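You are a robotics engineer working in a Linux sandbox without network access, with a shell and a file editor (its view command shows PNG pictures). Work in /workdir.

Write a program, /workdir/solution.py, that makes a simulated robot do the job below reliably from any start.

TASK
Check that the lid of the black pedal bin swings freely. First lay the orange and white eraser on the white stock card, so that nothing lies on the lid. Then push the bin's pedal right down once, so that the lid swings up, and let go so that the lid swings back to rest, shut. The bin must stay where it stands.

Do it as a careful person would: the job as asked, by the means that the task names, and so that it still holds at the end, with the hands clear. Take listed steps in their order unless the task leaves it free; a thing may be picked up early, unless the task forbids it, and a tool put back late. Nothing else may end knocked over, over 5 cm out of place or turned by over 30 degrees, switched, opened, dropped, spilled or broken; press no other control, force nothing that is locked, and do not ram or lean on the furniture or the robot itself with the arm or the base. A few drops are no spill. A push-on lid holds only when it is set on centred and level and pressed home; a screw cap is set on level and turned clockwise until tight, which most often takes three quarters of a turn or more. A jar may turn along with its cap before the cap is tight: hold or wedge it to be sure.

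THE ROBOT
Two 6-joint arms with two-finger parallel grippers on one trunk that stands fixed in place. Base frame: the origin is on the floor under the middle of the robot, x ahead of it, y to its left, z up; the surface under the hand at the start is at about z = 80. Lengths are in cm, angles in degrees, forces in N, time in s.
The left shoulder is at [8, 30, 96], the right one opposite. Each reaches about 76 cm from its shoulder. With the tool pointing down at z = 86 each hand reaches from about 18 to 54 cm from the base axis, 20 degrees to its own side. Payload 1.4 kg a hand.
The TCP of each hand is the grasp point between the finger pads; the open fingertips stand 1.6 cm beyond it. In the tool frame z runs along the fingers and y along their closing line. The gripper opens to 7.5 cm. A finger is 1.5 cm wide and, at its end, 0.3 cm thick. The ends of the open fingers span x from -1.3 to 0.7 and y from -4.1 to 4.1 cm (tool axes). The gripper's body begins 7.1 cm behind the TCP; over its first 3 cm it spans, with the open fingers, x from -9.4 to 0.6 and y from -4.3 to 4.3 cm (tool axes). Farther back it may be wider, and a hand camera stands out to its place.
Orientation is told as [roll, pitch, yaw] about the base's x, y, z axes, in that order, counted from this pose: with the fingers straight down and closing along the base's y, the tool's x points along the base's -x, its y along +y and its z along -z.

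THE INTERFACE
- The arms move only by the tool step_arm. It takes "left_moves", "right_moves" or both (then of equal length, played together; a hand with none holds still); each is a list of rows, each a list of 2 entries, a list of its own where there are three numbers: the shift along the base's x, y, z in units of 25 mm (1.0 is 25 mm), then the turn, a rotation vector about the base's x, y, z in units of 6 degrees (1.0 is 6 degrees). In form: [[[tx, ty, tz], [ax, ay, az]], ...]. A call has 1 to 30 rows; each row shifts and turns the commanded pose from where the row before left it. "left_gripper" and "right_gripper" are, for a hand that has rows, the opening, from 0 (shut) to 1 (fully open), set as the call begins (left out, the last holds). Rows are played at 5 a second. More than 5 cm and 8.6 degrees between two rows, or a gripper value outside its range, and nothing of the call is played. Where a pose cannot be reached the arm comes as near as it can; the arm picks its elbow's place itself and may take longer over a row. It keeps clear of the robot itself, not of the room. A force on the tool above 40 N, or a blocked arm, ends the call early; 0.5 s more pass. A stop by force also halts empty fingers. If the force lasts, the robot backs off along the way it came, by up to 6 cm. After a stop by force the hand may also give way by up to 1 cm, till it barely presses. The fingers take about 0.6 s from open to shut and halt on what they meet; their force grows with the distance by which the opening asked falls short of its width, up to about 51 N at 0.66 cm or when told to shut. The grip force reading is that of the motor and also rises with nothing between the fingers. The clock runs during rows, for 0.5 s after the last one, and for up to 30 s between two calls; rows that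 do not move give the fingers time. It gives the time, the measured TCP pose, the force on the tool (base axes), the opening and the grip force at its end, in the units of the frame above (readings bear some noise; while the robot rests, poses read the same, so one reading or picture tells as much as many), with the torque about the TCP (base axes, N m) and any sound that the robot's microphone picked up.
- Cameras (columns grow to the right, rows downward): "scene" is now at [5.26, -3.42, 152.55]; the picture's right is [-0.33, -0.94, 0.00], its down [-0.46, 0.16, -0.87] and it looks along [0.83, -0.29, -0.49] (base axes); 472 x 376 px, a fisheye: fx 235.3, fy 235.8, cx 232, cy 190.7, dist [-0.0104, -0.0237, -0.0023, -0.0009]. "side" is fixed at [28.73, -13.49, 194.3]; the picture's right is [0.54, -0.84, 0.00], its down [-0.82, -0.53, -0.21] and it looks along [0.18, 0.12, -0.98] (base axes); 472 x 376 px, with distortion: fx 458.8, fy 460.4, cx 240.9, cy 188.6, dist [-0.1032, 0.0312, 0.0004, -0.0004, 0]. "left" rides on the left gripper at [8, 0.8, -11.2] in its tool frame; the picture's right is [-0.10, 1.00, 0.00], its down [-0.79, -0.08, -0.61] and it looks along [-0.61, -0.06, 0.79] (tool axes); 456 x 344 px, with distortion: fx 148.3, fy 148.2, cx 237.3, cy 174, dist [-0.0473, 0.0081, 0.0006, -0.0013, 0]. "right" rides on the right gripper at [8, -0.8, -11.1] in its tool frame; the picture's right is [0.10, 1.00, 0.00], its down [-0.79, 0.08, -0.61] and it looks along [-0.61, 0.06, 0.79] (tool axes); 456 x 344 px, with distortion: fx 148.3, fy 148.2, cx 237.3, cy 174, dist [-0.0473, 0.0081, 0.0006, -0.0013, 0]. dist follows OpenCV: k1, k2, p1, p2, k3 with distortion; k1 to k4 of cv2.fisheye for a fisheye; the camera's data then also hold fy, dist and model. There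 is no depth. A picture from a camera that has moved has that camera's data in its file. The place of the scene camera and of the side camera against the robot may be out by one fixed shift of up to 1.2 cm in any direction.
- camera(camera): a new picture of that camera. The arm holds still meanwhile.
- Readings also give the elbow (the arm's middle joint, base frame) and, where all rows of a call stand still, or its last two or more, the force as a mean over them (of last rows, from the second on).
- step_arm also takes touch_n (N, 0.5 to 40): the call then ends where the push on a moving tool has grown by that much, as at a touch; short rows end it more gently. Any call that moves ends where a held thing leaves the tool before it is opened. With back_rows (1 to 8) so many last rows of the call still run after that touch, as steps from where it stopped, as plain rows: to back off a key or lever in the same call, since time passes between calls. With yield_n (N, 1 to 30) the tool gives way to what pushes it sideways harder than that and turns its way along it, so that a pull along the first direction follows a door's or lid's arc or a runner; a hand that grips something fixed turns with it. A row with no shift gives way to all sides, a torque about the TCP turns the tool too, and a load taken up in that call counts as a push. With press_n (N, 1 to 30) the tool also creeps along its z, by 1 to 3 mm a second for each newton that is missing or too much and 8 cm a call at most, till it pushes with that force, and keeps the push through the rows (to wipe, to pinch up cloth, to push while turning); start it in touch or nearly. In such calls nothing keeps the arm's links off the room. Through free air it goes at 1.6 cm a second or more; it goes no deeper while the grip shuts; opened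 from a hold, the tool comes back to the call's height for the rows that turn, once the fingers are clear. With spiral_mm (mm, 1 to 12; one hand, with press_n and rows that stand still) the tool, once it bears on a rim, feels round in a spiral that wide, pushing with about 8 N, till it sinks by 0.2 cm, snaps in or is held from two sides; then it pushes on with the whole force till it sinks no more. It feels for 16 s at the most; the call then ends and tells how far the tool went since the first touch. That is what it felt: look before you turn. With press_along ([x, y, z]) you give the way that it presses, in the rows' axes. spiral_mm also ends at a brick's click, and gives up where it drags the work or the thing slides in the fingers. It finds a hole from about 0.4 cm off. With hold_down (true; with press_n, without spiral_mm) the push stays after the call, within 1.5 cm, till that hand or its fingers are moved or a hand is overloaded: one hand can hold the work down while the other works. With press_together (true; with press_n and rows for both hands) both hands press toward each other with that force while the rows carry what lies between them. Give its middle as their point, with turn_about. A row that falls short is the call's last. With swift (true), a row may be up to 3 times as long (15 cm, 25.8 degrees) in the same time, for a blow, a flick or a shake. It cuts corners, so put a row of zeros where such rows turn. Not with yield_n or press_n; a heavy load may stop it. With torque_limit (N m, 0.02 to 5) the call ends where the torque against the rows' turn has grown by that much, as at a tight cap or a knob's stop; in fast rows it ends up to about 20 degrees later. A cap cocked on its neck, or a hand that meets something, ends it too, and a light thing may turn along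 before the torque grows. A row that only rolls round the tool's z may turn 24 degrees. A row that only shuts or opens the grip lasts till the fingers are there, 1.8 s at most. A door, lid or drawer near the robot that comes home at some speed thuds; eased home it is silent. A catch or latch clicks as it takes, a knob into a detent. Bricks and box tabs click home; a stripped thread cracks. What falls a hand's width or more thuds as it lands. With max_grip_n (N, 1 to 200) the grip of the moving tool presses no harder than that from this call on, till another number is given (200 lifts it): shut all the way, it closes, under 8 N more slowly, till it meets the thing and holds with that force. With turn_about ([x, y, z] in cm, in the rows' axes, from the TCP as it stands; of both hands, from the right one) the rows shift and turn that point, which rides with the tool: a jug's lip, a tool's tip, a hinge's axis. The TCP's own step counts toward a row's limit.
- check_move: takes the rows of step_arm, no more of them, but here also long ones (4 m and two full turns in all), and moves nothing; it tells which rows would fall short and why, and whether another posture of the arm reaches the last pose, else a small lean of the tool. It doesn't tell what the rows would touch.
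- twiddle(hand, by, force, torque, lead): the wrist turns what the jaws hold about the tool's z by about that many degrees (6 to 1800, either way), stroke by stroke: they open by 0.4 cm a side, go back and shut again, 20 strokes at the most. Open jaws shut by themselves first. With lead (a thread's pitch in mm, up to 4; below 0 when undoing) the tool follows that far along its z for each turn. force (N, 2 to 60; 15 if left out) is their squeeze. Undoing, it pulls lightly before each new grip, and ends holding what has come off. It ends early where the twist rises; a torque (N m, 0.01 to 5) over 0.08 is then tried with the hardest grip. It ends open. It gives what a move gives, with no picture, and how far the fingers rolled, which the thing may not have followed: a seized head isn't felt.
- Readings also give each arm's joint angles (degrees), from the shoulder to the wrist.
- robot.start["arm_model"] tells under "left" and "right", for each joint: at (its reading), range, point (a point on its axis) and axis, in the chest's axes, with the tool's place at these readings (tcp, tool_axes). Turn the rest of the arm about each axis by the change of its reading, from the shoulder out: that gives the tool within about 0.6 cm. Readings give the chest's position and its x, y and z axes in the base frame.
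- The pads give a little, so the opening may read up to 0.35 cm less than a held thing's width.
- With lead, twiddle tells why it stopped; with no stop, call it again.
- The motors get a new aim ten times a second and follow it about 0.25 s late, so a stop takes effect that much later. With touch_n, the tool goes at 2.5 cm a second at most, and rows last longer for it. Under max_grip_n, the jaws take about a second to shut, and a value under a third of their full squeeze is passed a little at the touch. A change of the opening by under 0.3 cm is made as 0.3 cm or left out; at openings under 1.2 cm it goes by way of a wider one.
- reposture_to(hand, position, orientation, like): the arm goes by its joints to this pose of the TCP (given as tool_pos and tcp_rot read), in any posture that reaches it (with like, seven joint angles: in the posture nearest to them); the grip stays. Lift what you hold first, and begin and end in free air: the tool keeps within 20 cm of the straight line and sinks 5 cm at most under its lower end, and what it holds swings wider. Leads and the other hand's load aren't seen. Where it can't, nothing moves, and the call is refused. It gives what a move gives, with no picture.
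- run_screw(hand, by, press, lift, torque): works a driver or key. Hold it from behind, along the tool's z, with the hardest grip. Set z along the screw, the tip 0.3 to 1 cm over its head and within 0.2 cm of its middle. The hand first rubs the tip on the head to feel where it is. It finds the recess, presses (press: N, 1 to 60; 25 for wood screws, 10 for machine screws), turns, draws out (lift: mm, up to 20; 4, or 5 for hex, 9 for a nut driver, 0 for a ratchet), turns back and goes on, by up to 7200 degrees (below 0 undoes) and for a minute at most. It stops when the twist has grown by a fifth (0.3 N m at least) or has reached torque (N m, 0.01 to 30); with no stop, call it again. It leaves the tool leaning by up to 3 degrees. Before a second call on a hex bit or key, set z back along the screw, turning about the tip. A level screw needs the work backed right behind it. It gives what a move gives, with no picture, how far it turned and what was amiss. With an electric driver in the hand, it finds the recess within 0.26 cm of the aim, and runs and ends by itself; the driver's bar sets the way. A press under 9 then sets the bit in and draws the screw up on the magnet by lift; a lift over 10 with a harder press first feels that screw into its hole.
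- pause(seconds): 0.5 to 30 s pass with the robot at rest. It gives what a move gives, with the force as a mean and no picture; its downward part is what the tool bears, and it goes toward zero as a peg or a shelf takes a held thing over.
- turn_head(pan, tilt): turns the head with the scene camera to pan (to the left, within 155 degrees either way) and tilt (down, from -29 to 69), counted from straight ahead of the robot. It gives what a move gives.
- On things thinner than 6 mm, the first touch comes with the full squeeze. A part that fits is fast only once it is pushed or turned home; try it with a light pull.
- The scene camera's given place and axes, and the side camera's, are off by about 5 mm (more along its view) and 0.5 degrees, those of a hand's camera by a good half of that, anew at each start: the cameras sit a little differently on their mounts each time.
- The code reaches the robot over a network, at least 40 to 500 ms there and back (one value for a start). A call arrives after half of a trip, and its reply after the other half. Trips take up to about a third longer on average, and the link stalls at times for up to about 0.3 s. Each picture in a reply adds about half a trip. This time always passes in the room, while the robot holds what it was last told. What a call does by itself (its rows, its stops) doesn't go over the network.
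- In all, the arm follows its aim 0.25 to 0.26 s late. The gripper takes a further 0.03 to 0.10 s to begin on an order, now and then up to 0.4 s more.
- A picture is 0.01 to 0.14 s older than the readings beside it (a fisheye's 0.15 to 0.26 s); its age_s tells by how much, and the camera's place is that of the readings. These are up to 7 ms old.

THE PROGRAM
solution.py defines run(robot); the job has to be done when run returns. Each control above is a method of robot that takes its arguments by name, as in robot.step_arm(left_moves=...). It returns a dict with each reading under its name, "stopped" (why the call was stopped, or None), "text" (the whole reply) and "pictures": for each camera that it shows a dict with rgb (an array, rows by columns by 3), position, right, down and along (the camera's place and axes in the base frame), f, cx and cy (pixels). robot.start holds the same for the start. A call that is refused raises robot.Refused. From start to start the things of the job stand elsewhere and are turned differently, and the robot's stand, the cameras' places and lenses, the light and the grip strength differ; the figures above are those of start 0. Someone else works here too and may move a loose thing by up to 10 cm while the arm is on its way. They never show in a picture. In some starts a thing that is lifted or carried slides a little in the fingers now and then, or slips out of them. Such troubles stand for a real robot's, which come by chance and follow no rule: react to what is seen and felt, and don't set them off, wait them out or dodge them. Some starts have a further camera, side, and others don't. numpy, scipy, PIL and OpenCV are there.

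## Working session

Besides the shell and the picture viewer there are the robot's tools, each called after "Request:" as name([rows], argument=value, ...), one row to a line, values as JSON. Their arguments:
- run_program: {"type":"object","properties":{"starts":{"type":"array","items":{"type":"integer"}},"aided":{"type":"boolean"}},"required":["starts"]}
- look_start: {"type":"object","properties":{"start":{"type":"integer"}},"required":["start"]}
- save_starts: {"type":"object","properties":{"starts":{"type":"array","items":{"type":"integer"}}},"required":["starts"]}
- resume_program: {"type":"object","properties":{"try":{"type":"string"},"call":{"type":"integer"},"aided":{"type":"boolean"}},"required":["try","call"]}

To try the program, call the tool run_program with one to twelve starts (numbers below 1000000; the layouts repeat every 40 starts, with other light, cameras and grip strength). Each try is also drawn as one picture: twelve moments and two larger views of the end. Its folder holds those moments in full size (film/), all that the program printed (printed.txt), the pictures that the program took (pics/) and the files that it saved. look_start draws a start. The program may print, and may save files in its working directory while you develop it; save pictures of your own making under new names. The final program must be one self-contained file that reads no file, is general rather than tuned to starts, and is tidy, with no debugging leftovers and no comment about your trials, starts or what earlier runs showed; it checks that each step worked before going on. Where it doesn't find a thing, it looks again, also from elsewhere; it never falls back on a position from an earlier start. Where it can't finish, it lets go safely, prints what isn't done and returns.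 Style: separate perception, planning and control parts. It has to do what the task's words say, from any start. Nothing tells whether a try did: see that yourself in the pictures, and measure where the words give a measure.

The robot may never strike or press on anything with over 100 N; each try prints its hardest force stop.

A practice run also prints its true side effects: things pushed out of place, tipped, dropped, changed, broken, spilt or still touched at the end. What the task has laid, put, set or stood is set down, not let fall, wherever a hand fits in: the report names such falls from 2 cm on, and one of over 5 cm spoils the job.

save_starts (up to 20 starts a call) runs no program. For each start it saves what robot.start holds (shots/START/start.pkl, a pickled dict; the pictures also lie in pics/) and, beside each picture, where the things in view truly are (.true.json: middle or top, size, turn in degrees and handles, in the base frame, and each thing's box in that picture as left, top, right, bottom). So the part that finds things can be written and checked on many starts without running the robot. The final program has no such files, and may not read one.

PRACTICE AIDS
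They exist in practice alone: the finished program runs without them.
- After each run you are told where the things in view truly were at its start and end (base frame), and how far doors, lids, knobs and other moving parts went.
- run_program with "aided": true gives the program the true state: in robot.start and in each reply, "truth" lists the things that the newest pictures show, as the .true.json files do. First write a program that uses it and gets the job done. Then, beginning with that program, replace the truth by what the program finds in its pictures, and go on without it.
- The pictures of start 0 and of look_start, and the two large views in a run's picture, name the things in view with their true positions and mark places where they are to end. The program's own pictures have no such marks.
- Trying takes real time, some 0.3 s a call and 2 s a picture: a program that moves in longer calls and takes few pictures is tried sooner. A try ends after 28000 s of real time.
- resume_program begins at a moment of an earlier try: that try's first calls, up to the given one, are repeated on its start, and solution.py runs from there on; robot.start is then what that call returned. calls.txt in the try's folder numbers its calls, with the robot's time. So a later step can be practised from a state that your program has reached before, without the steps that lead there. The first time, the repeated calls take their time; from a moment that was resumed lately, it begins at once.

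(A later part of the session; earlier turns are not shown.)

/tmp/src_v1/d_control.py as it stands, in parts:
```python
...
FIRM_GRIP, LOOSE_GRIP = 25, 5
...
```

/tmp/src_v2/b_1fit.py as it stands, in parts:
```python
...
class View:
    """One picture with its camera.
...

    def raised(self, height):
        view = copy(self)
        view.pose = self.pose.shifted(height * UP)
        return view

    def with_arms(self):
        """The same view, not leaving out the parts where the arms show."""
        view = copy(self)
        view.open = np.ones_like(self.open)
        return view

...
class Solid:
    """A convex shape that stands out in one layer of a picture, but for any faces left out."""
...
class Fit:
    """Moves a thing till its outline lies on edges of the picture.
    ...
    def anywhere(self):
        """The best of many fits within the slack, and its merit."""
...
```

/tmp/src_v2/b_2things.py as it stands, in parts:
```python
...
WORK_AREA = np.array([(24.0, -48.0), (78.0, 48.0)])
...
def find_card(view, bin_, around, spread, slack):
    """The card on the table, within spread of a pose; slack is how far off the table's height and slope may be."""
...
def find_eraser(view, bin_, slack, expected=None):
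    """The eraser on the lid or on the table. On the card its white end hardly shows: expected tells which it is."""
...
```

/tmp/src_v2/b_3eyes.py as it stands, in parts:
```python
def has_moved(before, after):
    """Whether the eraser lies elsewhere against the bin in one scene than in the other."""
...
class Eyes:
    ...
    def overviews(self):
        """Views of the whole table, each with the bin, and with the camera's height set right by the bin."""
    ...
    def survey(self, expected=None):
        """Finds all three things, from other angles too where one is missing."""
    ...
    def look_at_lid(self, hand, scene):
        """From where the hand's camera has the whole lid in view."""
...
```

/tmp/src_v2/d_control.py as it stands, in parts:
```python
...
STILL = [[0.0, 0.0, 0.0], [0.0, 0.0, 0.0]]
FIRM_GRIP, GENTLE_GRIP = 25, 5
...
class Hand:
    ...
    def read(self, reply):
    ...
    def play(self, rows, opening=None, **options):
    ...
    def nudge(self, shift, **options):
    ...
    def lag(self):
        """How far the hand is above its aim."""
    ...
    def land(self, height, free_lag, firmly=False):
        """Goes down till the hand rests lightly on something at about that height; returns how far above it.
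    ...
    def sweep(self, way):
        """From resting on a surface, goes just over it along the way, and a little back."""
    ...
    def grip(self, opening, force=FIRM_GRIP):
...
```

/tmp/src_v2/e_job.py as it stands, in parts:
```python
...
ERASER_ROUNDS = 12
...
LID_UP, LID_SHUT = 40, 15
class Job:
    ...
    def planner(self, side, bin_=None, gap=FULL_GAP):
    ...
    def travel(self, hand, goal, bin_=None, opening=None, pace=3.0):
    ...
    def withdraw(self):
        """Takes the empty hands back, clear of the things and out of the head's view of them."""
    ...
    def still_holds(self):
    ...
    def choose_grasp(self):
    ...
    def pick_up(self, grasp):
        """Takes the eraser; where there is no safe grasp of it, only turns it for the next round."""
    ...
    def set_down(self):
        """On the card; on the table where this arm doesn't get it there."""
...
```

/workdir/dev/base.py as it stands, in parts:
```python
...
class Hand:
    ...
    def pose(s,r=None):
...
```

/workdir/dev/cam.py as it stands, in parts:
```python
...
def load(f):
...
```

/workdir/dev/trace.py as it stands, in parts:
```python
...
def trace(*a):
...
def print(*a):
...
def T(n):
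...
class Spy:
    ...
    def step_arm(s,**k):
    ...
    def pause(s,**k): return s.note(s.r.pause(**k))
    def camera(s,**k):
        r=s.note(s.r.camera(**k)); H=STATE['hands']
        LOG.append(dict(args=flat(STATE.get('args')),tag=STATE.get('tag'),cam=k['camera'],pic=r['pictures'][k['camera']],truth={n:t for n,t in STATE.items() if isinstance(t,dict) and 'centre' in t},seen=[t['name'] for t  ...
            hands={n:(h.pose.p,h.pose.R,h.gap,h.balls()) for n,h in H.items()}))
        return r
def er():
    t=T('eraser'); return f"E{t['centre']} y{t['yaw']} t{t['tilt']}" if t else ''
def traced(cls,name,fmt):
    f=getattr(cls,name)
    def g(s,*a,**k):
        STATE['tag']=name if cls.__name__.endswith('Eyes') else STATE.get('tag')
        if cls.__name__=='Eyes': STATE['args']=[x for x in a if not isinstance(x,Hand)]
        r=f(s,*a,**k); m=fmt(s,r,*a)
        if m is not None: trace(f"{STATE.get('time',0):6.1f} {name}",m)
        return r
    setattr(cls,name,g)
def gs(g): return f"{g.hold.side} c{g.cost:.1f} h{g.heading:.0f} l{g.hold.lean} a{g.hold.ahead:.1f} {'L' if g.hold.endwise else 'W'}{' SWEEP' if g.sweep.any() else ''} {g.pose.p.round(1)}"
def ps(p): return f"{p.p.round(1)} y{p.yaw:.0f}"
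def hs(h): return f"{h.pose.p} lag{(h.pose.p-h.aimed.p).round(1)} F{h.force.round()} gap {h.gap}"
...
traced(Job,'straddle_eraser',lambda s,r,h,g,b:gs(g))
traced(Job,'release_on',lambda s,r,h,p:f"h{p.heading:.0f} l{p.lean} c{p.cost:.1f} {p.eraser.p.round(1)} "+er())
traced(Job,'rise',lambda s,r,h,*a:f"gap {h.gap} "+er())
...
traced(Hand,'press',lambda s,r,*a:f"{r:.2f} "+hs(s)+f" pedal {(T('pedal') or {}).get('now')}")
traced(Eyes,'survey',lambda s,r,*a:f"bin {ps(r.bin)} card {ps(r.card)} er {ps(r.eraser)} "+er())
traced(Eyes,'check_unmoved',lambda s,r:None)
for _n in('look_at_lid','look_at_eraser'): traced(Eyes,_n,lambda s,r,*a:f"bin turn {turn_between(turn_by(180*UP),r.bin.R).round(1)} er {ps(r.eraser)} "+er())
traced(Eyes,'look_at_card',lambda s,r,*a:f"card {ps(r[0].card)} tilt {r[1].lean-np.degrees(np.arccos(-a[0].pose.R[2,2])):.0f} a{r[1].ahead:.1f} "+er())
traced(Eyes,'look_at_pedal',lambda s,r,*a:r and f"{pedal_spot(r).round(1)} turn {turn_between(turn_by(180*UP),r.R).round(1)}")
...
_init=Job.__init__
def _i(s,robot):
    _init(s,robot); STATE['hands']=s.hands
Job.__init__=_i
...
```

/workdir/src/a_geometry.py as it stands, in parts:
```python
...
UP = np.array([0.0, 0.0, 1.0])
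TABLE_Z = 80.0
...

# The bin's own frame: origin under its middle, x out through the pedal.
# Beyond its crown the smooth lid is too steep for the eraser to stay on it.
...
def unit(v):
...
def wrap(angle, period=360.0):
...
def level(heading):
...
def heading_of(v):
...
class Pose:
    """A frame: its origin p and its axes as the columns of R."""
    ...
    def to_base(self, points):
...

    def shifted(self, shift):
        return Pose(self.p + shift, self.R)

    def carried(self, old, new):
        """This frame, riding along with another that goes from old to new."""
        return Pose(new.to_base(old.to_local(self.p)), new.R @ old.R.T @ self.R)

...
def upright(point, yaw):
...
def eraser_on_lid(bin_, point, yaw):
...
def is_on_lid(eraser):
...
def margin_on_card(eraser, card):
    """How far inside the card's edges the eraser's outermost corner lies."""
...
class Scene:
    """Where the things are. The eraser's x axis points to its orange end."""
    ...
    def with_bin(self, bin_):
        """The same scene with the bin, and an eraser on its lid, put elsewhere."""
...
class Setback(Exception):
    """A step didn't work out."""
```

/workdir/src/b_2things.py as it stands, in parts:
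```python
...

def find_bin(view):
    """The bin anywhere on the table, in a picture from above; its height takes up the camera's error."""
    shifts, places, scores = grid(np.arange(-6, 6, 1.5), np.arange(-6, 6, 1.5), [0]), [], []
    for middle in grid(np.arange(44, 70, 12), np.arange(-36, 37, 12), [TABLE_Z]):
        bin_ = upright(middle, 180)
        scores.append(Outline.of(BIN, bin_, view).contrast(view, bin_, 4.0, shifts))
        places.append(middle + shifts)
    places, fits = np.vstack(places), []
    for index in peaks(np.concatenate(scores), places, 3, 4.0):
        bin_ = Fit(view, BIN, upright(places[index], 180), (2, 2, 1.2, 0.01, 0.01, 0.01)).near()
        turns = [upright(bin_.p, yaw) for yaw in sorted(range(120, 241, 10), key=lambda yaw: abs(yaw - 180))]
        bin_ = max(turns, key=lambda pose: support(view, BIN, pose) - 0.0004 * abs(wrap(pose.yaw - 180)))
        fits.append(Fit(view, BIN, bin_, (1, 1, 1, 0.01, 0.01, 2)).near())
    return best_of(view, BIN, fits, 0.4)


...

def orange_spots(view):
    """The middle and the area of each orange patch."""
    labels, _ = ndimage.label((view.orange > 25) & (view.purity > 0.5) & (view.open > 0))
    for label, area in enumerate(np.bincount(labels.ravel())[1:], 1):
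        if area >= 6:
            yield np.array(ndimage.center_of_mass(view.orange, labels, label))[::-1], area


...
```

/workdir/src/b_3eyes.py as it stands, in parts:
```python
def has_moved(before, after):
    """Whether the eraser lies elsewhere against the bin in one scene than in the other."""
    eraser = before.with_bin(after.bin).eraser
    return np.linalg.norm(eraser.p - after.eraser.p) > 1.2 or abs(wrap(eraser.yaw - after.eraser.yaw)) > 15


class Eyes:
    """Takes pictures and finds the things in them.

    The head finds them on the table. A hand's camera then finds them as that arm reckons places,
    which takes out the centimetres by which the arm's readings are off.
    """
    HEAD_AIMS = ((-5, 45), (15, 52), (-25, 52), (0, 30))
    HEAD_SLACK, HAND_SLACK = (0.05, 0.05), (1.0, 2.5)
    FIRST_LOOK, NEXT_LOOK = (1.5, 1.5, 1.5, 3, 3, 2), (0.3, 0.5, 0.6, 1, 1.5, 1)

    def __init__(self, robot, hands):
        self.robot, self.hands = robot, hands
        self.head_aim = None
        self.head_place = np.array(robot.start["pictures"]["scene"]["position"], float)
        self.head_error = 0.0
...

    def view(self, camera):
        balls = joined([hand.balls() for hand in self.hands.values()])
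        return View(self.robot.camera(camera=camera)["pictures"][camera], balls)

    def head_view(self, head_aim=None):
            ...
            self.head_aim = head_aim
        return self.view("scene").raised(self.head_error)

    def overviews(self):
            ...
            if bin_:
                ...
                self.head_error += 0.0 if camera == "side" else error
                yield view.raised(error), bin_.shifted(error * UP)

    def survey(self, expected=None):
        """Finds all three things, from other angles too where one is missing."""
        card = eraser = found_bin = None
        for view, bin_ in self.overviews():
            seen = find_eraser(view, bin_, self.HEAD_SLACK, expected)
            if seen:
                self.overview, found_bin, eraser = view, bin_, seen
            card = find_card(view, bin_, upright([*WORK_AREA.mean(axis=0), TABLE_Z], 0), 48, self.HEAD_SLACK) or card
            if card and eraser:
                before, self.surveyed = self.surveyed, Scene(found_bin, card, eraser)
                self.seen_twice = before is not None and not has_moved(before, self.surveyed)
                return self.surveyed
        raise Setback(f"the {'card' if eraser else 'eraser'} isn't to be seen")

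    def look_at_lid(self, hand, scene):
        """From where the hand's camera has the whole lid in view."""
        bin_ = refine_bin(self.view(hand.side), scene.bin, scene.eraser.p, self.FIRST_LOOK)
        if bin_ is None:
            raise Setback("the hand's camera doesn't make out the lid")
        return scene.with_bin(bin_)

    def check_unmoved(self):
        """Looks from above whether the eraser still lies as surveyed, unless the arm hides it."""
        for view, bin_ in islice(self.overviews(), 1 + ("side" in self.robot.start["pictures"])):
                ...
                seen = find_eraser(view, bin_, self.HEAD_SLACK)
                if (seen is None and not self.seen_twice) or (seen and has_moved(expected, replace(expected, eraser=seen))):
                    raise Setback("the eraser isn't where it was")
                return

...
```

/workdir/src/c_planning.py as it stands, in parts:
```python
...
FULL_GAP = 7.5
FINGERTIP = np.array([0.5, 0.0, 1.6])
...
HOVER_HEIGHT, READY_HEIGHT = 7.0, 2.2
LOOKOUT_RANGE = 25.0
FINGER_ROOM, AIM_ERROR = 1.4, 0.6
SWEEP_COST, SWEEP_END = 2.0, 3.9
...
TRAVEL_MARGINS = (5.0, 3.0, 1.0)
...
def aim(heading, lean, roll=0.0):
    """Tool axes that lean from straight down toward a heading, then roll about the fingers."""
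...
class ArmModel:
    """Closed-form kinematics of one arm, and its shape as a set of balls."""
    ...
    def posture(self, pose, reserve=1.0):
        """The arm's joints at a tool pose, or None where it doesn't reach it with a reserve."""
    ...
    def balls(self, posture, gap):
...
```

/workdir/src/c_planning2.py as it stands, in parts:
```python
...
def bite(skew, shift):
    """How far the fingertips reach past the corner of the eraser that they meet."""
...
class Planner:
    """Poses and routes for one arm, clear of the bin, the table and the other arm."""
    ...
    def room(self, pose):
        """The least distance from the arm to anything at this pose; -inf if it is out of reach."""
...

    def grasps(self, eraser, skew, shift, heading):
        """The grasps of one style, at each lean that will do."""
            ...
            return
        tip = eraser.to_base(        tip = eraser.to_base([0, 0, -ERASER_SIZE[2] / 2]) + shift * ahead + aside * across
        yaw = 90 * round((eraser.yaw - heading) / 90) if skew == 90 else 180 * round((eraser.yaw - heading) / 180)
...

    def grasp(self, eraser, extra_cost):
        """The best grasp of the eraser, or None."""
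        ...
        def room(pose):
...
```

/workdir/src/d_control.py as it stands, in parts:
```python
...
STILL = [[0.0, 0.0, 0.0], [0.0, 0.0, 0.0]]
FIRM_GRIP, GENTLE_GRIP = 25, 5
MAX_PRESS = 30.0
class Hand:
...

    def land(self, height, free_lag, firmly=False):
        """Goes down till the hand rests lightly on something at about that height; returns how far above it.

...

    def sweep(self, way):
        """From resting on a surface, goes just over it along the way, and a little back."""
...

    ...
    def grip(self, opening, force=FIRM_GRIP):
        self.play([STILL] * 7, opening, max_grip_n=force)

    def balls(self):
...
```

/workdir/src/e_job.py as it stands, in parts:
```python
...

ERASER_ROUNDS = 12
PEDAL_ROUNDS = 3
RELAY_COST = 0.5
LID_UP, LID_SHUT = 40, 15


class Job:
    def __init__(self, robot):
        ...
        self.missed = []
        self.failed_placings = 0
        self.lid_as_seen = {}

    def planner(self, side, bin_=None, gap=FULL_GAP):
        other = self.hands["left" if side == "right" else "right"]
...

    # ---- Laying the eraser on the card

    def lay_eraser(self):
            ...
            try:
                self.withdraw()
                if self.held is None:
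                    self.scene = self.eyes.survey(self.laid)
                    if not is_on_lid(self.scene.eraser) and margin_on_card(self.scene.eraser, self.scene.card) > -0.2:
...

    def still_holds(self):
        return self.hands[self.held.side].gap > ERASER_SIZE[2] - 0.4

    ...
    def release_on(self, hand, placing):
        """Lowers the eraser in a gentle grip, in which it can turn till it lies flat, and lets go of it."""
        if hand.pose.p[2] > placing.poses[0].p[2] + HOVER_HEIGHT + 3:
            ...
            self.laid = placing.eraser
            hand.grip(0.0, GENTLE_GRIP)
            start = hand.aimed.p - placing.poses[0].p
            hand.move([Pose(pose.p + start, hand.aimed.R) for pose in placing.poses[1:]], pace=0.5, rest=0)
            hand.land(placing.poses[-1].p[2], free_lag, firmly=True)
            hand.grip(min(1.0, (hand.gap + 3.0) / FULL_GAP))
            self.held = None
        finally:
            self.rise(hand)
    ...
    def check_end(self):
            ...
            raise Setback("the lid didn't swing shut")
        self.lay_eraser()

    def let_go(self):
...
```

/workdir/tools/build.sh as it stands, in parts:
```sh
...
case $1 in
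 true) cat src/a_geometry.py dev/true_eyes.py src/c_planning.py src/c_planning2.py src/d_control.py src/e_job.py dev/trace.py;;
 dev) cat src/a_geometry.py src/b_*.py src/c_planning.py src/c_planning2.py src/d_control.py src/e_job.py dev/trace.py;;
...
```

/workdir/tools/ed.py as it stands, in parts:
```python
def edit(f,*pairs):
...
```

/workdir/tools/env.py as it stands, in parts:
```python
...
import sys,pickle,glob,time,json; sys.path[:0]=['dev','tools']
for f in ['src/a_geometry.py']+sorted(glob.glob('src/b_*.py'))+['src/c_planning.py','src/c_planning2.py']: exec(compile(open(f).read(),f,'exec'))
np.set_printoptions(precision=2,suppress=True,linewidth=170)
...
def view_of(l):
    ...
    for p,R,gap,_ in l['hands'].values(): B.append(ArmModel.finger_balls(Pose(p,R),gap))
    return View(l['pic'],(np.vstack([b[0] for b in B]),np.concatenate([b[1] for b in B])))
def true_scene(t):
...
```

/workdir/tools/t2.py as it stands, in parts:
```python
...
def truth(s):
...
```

```bash
cd /workdir && sed -i 's/        tip = eraser.to_base(        tip = eraser.to_base(/        tip = eraser.to_base(/' src/c_planning2.py && cat > tools/p4.py <<'EOF'
# multi-round plan with frame offsets
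exec(open('tools/env.py').read())
from t2 import truth
from multiprocessing import Pool
st=pickle.load(open('shots/0/start.pkl','rb')); A={k:ArmModel(st,k) for k in('left','right')}
rest={k:A[k].balls(A[k].posture(A[k].rest),7.5) for k in A}
def rounds(B,d,yaw,offs):
    out=''
    for r in range(4):
        opts=[]
        for k,o in(('left','right'),('right','left')):
            b=B.shifted(offs[k]); e=eraser_on_lid(b,b.p+[*d,0],yaw); g=Planner(A[k],b,rest[o]).grasp(e,lambda g:0)
            if g: opts.append((g.cost,k,g,e))
        if not opts: return out+' NONE',99
        c,k,g,e=min(opts,key=lambda o:o[0]); sk=wrap(g.heading-yaw,180); tip=g.pose.to_base(FINGERTIP)-e.p; sh=tip@level(g.heading); 
        out+=f" | {k[0]} c{c:.1f} h{g.heading:.0f} sk{sk:.0f} l{g.hold.lean} bite{bite(sk,sh):.1f} as{tip@level(g.heading+90):.1f} r{np.linalg.norm(d):.1f}"
        if not g.sweep.any(): return out,c
        d=d+((bite(0,0)-bite(sk,0))*level(g.heading)+0.026*abs(sk)*unit(g.sweep))[:2]; yaw=g.heading; out+=' SW'
    return out+' LOOP',99
def lay(s):
    S=true_scene(truth(s)); d=(S.eraser.p-S.bin.p)[:2]; o=np.array([0,0,float(sys.argv[2])])
    return f'{s:2} '+rounds(S.bin,d,S.eraser.yaw,dict(left=o,right=o))[0]
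def rnd(i):
    g=np.random.default_rng(i); B=upright([g.choice([50,55,60]),g.choice([-5,-10,-15]),80],180); r=4.1*np.sqrt(g.random()); d=r*level(g.uniform(0,360))[:2]; yaw=g.uniform(-90,90)
    offs={k:np.array([0.7,0.7,1.1])*g.normal(size=3)+[0,0,1.0] for k in A}
    o,c=rounds(B,d,yaw,offs); return f'{i} {B.p[:2]} {d.round(1)} y{yaw:.0f}'+o,c
with Pool(2) as p:
    if sys.argv[1]=='lay': print('\n'.join(p.map(lay,range(30))))
    else:
        R=p.map(rnd,range(int(sys.argv[2]))); c=np.array([r[1] for r in R]); print('cost pct',np.percentile(c,[50,70,80,90,95]),'none',(c>90).mean(),'sweeps',np.mean(['SW' in r[0] for r in R]))
        print('\n'.join(r[0] for r in R if r[1]>4.2 or 'SW' in r[0]))
EOF
python3 tools/p4.py lay 1.5; time python3 tools/p4.py rnd 200
```

```text
Traceback (most recent call last):
  File "/workdir/tools/p4.py", line 2, in <module>
    exec(open('tools/env.py').read())
    ~~~~^^^^^^^^^^^^^^^^^^^^^^^^^^^^^
  File "<string>", line 3, in <module>
  File "src/c_planning2.py", line 73
    def distance_to_line(def distance_to_line(points, start, end):
                         ^^^
SyntaxError: invalid syntax
Traceback (most recent call last):
  File "/workdir/tools/p4.py", line 2, in <module>
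    exec(open('tools/env.py').read())
    ~~~~^^^^^^^^^^^^^^^^^^^^^^^^^^^^^
  File "<string>", line 3, in <module>
  File "src/c_planning2.py", line 73
    def distance_to_line(def distance_to_line(points, start, end):
                         ^^^
SyntaxError: invalid syntax

real	0m0.381s
user	0m0.309s
sys	0m0.046s
```

```bash
cd /workdir && sed -i 's/def distance_to_line(def distance_to_line(/def distance_to_line(/' src/c_planning2.py && python3 tools/p4.py lay 1.5; time python3 tools/p4.py rnd 200
```

```text
 0  | l c1.2 h-25 sk0 l86 bite3.3 as-0.4 r2.4
 1  | r c1.0 h62 sk-9 l77 bite3.7 as0.8 r2.3
 2  | r c0.9 h19 sk18 l65 bite3.4 as0.5 r3.3
 3  | r c3.4 h66 sk-90 l89 bite2.1 as0.0 r3.2
 4  | r c2.3 h76 sk-27 l83 bite3.1 as0.0 r2.1
 5  | l c0.9 h-53 sk0 l80 bite3.9 as-1.0 r2.6
 6  | r c0.6 h-4 sk-0 l68 bite3.3 as1.0 r2.5
 7  | l c4.4 h-63 sk18 l89 bite1.5 as-0.4 r3.2 SW | l c2.9 h-63 sk-0 l89 bite2.0 as-1.0 r2.8
 8  | r c1.0 h30 sk9 l77 bite3.1 as-0.7 r0.7
 9  | r c3.5 h25 sk27 l80 bite1.1 as0.1 r1.7 SW | r c2.3 h25 sk0 l80 bite2.0 as1.0 r2.8
10  | l c1.2 h-36 sk0 l80 bite2.7 as1.0 r1.1
11  | r c0.9 h67 sk0 l77 bite3.3 as1.0 r3.0
12  | r c5.3 h60 sk90 l86 bite1.5 as0.0 r1.7
13  | r c5.3 h62 sk-27 l89 bite1.2 as0.0 r4.1 SW | r c3.7 h62 sk0 l89 bite2.0 as1.0 r3.7
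14  | r c2.0 h32 sk18 l80 bite2.2 as0.9 r1.4
15  | r c2.2 h28 sk-90 l68 bite2.1 as0.0 r2.6
16  | r c2.6 h74 sk-18 l89 bite2.2 as0.4 r1.9
17  | r c2.6 h42 sk-0 l83 bite2.0 as-1.0 r2.2
18  | r c1.7 h47 sk0 l83 bite2.0 as1.0 r1.5
19  | l c1.8 h-12 sk-18 l80 bite2.8 as-0.7 r4.0
20  | l c1.0 h-62 sk9 l80 bite3.7 as1.0 r3.5
21  | r c1.3 h-9 sk18 l74 bite2.8 as0.7 r2.6
22  | l c1.4 h-26 sk-9 l83 bite3.1 as-1.0 r2.7
23  | l c1.2 h-29 sk-9 l80 bite3.1 as0.2 r0.9
24  | l c1.1 h-79 sk9 l77 bite3.7 as0.5 r2.8
25  | r c2.3 h20 sk36 l65 bite2.6 as0.0 r3.0
26  | r c2.1 h31 sk18 l77 bite2.2 as-0.1 r1.6
27  | l c1.2 h-58 sk0 l86 bite3.3 as-1.0 r2.6
28  | l c2.1 h-25 sk-18 l83 bite2.2 as-1.0 r3.5
29  | r c0.7 h50 sk-0 l74 bite3.3 as-1.0 r1.1
cost pct [1.21 2.05 2.49 3.24 4.06] none 0.005 sweeps 0.03
0 [ 60. -10.] [2.1 0.5] y-87 | r c5.3 h57 sk-36 l83 bite0.7 as-0.3 r2.1 SW | r c4.1 h48 sk-9 l80 bite1.8 as0.1 r2.9
4 [ 60. -15.] [ 2.9 -0.4] y-75 | r c6.7 h60 sk-45 l89 bite1.0 as-0.1 r2.9 SW | r c4.8 h60 sk0 l86 bite1.4 as1.0 r3.2
20 [60. -5.] [2.  1.9] y4 | l c4.0 h-14 sk-18 l86 bite0.9 as0.3 r2.8 SW | l c2.9 h-32 sk-18 l83 bite2.2 as-1.0 r3.4
33 [ 60. -10.] [ 2.6 -1.7] y-44 | r c4.6 h46 sk90 l80 bite2.1 as0.0 r3.1
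72 [ 60. -15.] [0.  0.3] y-69 | r c4.2 h21 sk-90 l83 bite2.1 as-0.0 r0.3
141 [ 55. -15.] [4.1 0. ] y-57 | r c7.6 h33 sk90 l71 bite1.5 as0.0 r4.1
153 [ 60. -15.] [2.3 1.9] y64 | r c5.2 h46 sk-18 l83 bite0.9 as0.4 r3.0 SW | r c4.8 h46 sk-0 l80 bite1.4 as-0.1 r3.5
174 [ 55. -15.] [ 3.3 -1.7] y-16 | r c4.6 h74 sk-90 l89 bite2.1 as0.0 r3.7
175 [ 60. -10.] [2.7 1.3] y-82 | r c7.3 h62 sk-36 l89 bite0.7 as-0.3 r3.0 SW | r c6.5 h62 sk0 l86 bite1.4 as0.8 r3.8
179 [ 60. -15.] [ 3.9 -1. ] y-67 NONE
192 [ 60. -10.] [3.2 0.2] y-73 | r c7.7 h62 sk-45 l89 bite1.0 as-0.1 r3.2 SW | r c6.0 h62 sk0 l86 bite1.4 as1.0 r3.7
real	0m40.004s
user	1m16.210s
sys	0m0.078s
```

```bash
cd /workdir && cat > solution.py <<'EOF'
import numpy as np
def run(robot):
    def show(r,tag): print(tag,r.get('time'),r.get('left_tool_pos'),r.get('left_tcp_rot'),r['stopped'],[l for l in r['text'].split('\n') if 'reach' in l])
    Z=[0,0,0]
    show(robot.step_arm(left_moves=[[[0,0,1.0],Z]]*6+[[Z,Z]]),'up')
    show(robot.step_arm(left_moves=[[[0,0,1.0],Z]]*10+[[Z,Z]]),'up more')
    show(robot.step_arm(left_moves=[[Z,Z]]),'still')
    show(robot.step_arm(left_moves=[[[0,0,-1.0],Z]]*10+[[Z,Z]]),'down')
    show(robot.step_arm(left_moves=[[[0,0,1.0],Z]]*10+[[[0,0,-1.0],Z]]*10+[[Z,Z]]),'up and down')
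EOF
```

```text
(no output)
```

Request:
run_program(starts=[0], aided=true)

```text
start 0: the program ran to its end; ended at 9 s after 5 calls; force stops 1, the hardest at 40 N; side effects: none; picture: runs/019_start0/film.png
truly, at the start (base frame, cm): eraser middle [58.0, -8.6, 119.4], turned 155.0 degrees; stock card middle [57.1, 16.0, 80.0], turned -111.0 degrees; pedal middle [46.5, -10.0, 83.9], turned to -0.0 degrees (shut 0.0, open 6.0); pedal bin middle [60.0, -10.0, 97.2], turned -90.0 degrees; sponge middle [68.0, 33.0, 81.6]; rubber stamp middle [68.0, -38.0, 83.9], turned -90.0 degrees; spray bottle middle [67.5, 48.0, 93.5], turned -70.0 degrees; ink pad middle [77.0, -29.0, 80.8], turned -90.0 degrees; spray bottle trigger middle [66.2, 51.4, 102.5], turned to -0.0 degrees (shut 0.0, open 20.0); pedal bin lid middle [59.9, -10.0, 116.3], turned to -0.0 degrees (shut 0.0, open 94.0)
truly, at the end (base frame, cm): eraser middle [58.0, -8.6, 119.4], turned 155.0 degrees; stock card middle [57.1, 16.0, 80.0], turned -111.0 degrees; pedal middle [46.5, -10.0, 83.9], turned to -0.0 degrees (shut 0.0, open 6.0); pedal bin middle [60.0, -10.0, 97.2], turned -90.0 degrees; rubber stamp middle [68.0, -38.0, 83.9], turned -90.0 degrees; spray bottle trigger middle [66.2, 51.4, 102.5], turned to -0.0 degrees (shut 0.0, open 20.0); sponge middle [68.0, 33.0, 81.6]; spray bottle middle [67.5, 48.0, 93.5], turned -70.0 degrees; ink pad middle [77.0, -29.0, 80.8], turned -90.0 degrees; pedal bin lid middle [59.9, -10.0, 116.3], turned to -0.0 degrees (shut 0.0, open 94.0)
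truly, parts that move: pedal turns from 0 (shut) to 6 (open) degrees: -0 at the start, -0 to -0 on the way, -0 at the end; spray bottle trigger turns from 0 (shut) to 20 (open) degrees: -0 at the start, -0 to -0 on the way, -0 at the end; pedal bin lid turns from 0 (shut) to 94 (open) degrees: -0 at the start, -0 to -0 on the way, -0 at the end
up 1.9 [39.64, 30.23, 100.88] [0.4, -0.1, 0.0] None ['left hand out of reach, approached as far as the arm can: row 6 (row 6: joint 4 at its end (1 is at the shoulder); short by 2.6 cm and 0.0 degrees)']
up more 2.9 [39.63, 30.24, 100.88] [0.4, -0.1, 0.0] None ['left hand out of reach, approached as far as the arm can: row 1 (row 1: joint 4 at its end (1 is at the shoulder); short by 2.4 cm and 0.0 degrees)']
still 3.9 [39.64, 30.24, 100.88] [0.4, -0.1, 0.0] None []
down 6.5 [39.92, 30.27, 81.69] [0.3, -1.1, 0.0] stopped in row 10 (left hand): the force on the tool passed its limit at 40 N (the readings are from after the stop); the commanded pose is now the measured one []
up and down 9.1 [39.82, 30.22, 101.15] [0.3, -1.0, 0.0] None ['left hand out of reach, approached as far as the arm can: row 9 (row 9: joint 4 at its end (1 is at the shoulder); short by 2.7 cm and 0.0 degrees)']
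```

```bash
cd /workdir && python3 - <<'EOF'
exec(open('tools/ed.py').read())
edit('src/a_geometry.py',
"# The bin's own frame:","""# The end of a finger in the tool's frame, with y counted from its pad.
FINGER = np.array([(-0.45, 0.03, 1.6), (0.5, 0.03, 1.6), (0.5, 0.31, 1.6),
                   (-2.6, 0.03, -1.0), (0.5, 0.03, -1.0), (0.5, 0.83, -1.0)])

# The bin's own frame:""")
edit('src/b_1fit.py',
("    def raised(self, height):","    def with_arms("),
'''    def shifted(self, shift):
        view = copy(self)
        view.pose = self.pose.shifted(shift)
        return view

''')
edit('src/b_2things.py',
"def find_bin(view):",'''def mount_error(view, tool, gap):
    """How far a hand's camera sits from its given place, in its own axes, as the open fingers show it."""
    fingers = [Solid((FINGER + [0, gap / 2, 0]) * [1, side, 1], "dark", 30) for side in (-1, 1)]
    seen, merit = Fit(view.with_arms(), fingers, tool, (0.3, 0.25, 0.3, 0.01, 0.01, 0.01), tool).anywhere()
    return (tool.p - seen.p) @ view.pose.R if merit > 0.4 else np.zeros(3)


def find_bin(view):''',
"def orange_spots(view):",'''def find_card_anywhere(view, bin_, slack):
    return find_card(view, bin_, upright([*WORK_AREA.mean(axis=0), TABLE_Z], 0), 48, slack)


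def orange_spots(view):''')
edit('src/b_3eyes.py',
"""    eraser = before.with_bin(after.bin).eraser
""","""    if before is None or before.eraser is None or after.eraser is None:
        return True
    eraser = before.with_bin(after.bin).eraser
""",
"(0.3, 0.5, 0.6, 1, 1.5, 1)","(0.5, 0.5, 0.6, 1, 1.5, 1)",
"""        self.head_aim = None
""","""        self.mount_errors = {side: mount_error(View(robot.start["pictures"][side], hand.balls()), hand.pose, hand.gap)
                             for side, hand in hands.items()}
        self.head_aim = None
""",
"""        return View(self.robot.camera(camera=camera)["pictures"][camera], balls)
""","""        view = View(self.robot.camera(camera=camera)["pictures"][camera], balls)
        return view.shifted(view.pose.R @ self.mount_errors.get(camera, np.zeros(3)))
""",
'.raised(self.head_error)','.shifted(self.head_error * UP)',
'view.raised(error)','view.shifted(error * UP)',
("    def survey(self, expected=None):","    def look_at_lid("),
'''    def survey(self, expected=None):
        """The scene from above, from more angles where something is missing. What doesn't show is None in it."""
        card = eraser = found_bin = None
        for view, bin_ in self.overviews():
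            seen = find_eraser(view, bin_, self.HEAD_SLACK, expected)
            if seen or eraser is None:
                self.overview, found_bin, eraser = view, bin_, seen
            card = find_card_anywhere(view, bin_, self.HEAD_SLACK) or card
            if card and eraser:
                break
        if found_bin is None:
            raise Setback("the bin isn't to be seen")
        before, self.surveyed = self.surveyed, Scene(found_bin, card, eraser)
        self.seen_twice = not has_moved(before, self.surveyed)
        return self.surveyed

    def look_around(self, hand, scene):
        """Seeks what is missing from the scene on the table, with a hand's camera."""
        view = self.view(hand.side)
        return Scene(scene.bin, scene.card or find_card_anywhere(view, scene.bin, self.HAND_SLACK),
                     scene.eraser or find_eraser(view, scene.bin, self.HAND_SLACK))

''',
"""                if (seen is None and not self.seen_twice) or (seen and has_moved(expected, replace(expected, eraser=seen))):
""","""                if has_moved(expected, replace(expected, eraser=seen)) and (seen or not self.seen_twice):
""")
edit('src/c_planning2.py',
"    def grasps(self, eraser, skew, shift, heading):",'''    def peek(self):
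        """A pose high beside the bin, from which the hand's camera sees past it; or None."""
        for aside, back in product((24, 30), (10, 16, 22)):
            point = self.bin.p + [-back, np.sign(self.arm.base[1]) * aside, PEEK_HEIGHT]
            pose = Pose(point, aim(heading_of(point - self.arm.base), 20))
            if self.arm.posture(pose) and self.room(pose) > TRAVEL_MARGINS[0]:
                return pose
        return None

    def grasps(self, eraser, skew, shift, heading):''')
edit('src/c_planning.py',"LOOKOUT_RANGE = 25.0\n","LOOKOUT_RANGE, PEEK_HEIGHT = 25.0, 30.0\n")
edit('src/d_control.py',
"FIRM_GRIP, GENTLE_GRIP = 25, 5","FIRM_GRIP, GENTLE_GRIP, LOOSE_GRIP = 25, 9, 2",
("    def land(self, height, free_lag","    def sweep("),
'''    def land(self, height, free_lag, touch=0.8, keep=0.5):
        """Goes down till the hand rests lightly on something at about that height; returns how far above it.

        A touch shows as more lag than the hand had in free air; higher up, it must be a firm one.
        The hand then eases off till it keeps only so much of that lag.
        """
        while self.pose.p[2] > height - 2.5:
            pressed = self.lag - free_lag
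            if pressed > (1.7 if self.pose.p[2] > height + 0.5 else touch):
                self.nudge((pressed - keep) * UP)
                break
            self.nudge(-0.4 * UP)
        return self.pose.p[2] - height

''',
"""        self.play([STILL] * 7, opening, max_grip_n=force)
""","""        self.robot.step_arm(**{f"{self.side}_moves": [STILL], f"{self.side}_gripper": opening}, max_grip_n=force)
        self.read(self.robot.pause(seconds=1.0))
""")
edit('src/e_job.py',
"ERASER_ROUNDS = 12\n","ERASER_ROUNDS, SAME_TROUBLE = 14, 4\n",
"LID_UP, LID_SHUT = 40, 15\n","NEAT_OVERHANG, MOST_OVERHANG = 0.3, 1.2\nLID_UP, LID_SHUT = 40, 15\n",
"        self.failed_placings = 0\n        self.lid_as_seen","        self.failed_placings = 0\n        self.layings = 0\n        self.lid_as_seen",
("    # ---- Laying the eraser on the card","    def still_holds("),
'''    def find_things(self):
        """From above first; what doesn't show from there is sought with each hand's camera."""
        self.withdraw()
        scene = self.eyes.survey(self.laid)
        for hand in self.hands.values():
            if not (scene.card and scene.eraser):
                self.travel(hand, self.planner(hand.side, scene.bin).peek(), scene.bin, opening=1.0)
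                scene = self.eyes.look_around(hand, scene)
                self.travel(hand, hand.arm.rest, scene.bin)
        if not (scene.card and scene.eraser):
            raise Setback(f"the {'card' if scene.eraser else 'eraser'} isn't to be seen")
        self.scene = scene

    # ---- Laying the eraser on the card

    def lay_eraser(self, overhang=NEAT_OVERHANG):
        """Moves the eraser till it is seen on the card. For a far card, one arm leaves it for the other."""
        troubles = []
        for _ in range(ERASER_ROUNDS):
            try:
                if self.held is None:
                    self.find_things()
                    if self.is_laid(overhang if self.layings < 2 else MOST_OVERHANG):
                        return
                    self.pick_up(self.choose_grasp())
                if self.held:
                    self.set_down()
            except Setback as setback:
                if self.held and not self.still_holds():
                    self.held = None
                troubles.append(str(setback))
                if troubles.count(troubles[-1]) == SAME_TROUBLE:
                    raise
                print(f"Trying again: {setback}.")
        raise Setback("the eraser isn't seen on the card")

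    def is_laid(self, overhang):
        return not is_on_lid(self.scene.eraser) and margin_on_card(self.scene.eraser, self.scene.card) > -overhang

''',
"""        self.failed_placings = 0

    def carry(""","""        self.failed_placings = 0
        self.layings += placing is not None

    def carry(""",
"in a gentle grip, in which","in a loose grip, in which",
"hand.grip(0.0, GENTLE_GRIP)\n            start","hand.grip(0.0, LOOSE_GRIP)\n            start",
"""free_lag, firmly=True)
            hand.grip(min(1.0, (hand.gap + 3.0) / FULL_GAP))
            self.held = None
""","""free_lag, touch=1.2, keep=0.1)
            self.held = None
            hand.grip(min(1.0, (hand.gap + 2.4) / FULL_GAP))
""",
"""                self.withdraw()
                self.scene = self.eyes.survey(self.laid)
                continue""","""                self.find_things()
                continue""",
"        self.lay_eraser()\n","        self.lay_eraser(MOST_OVERHANG)\n")
edit('dev/trace.py',
"""lambda s,r,*a:f"bin {ps(r.bin)} card {ps(r.card)} er {ps(r.eraser)} "+er())""","""lambda s,r,*a:f"bin {ps(r.bin)} card {ps(r.card)} er {ps(r.eraser)} "+er()+cd())
traced(Eyes,'look_around',lambda s,r,*a:f"card {ps(r.card)} er {ps(r.eraser)} "+er()+cd())""",
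'def ps(p): return f"','def ps(p): return p and f"',
"def traced(cls","""def cd():
    t=T('stock card'); return f" C{t['centre'][:2]} y{t['yaw']}" if t else ''
def traced(cls""",
"""{p.eraser.p.round(1)} "+er())""","""{p.eraser.p.round(1)} "+er()+cd())""",
"""a{r[1].ahead:.1f} "+er())""","""a{r[1].ahead:.1f} "+er()+cd())""",
"    _init(s,robot); STATE['hands']=s.hands","    _init(s,robot); STATE['hands']=s.hands; trace('mounts',{k:v.round(2).tolist() for k,v in s.eyes.mount_errors.items()},'side' in robot.start['pictures'])",
"hands={n:","mounts=STATE['eyes'].mount_errors,hands={n:",
"STATE['hands']=s.hands;","STATE['hands']=s.hands; STATE['eyes']=s.eyes;")
edit('tools/env.py',
"    return View(l['pic'],(np.vstack([b[0] for b in B]),np.concatenate([b[1] for b in B])))",
"    v=View(l['pic'],(np.vstack([b[0] for b in B]),np.concatenate([b[1] for b in B])))\n    return v.shifted(v.pose.R@l.get('mounts',{}).get(l['cam'],np.zeros(3)))")
EOF
grep -n "raised" src/*.py tools/*.py dev/*.py | cut -c1-120; tools/build.sh dev
```

```text
tools/q2.py:11:    dz=80-B.p[2]; sb=support(v,BIN,B); v=v.raised(dz); B=B.shifted(dz*UP); t1=time.time()
tools/replay.py:20:            v=v.raised(80-B.p[2]); B=B.shifted((80-B.p[2])*UP); E=find_eraser(v,B,Eyes.HEAD_SLACK,a[0
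```

```bash
cd /workdir && wc -l src/* && ls runs | tail -20 && cat tools/build.sh && cat tools/tr.sh
```

```text
  175 src/a_geometry.py
  297 src/b_1fit.py
  177 src/b_2things.py
  130 src/b_3eyes.py
  165 src/c_planning.py
  260 src/c_planning2.py
  105 src/d_control.py
  331 src/e_job.py
 1640 total
010_start0
010_start2
010_start3
010_start5
010_start6
010_start7
011_start0
011_start12
011_start13
011_start3
011_start7
011_start9
012_start13
013_start13
014_start13
015_start7
016_start13
017_start7
018_start7
019_start0
#!/bin/bash
# build.sh true|dev|final
cd /workdir
case $1 in
 true) cat src/a_geometry.py dev/true_eyes.py src/c_planning.py src/c_planning2.py src/d_control.py src/e_job.py dev/trace.py;;
 dev) cat src/a_geometry.py src/b_*.py src/c_planning.py src/c_planning2.py src/d_control.py src/e_job.py dev/trace.py;;
 final) cat src/a_geometry.py src/b_*.py src/c_planning.py src/c_planning2.py src/d_control.py src/e_job.py;;
esac > solution.py
python3 -c "import runpy; runpy.run_path('solution.py')"
#!/bin/bash
# tr.sh run [head]
sed 's/  */ /g; s/\[ /[/g' runs/$1/trace.txt | cut -c1-${3:-190} | head -${2:-100}
```

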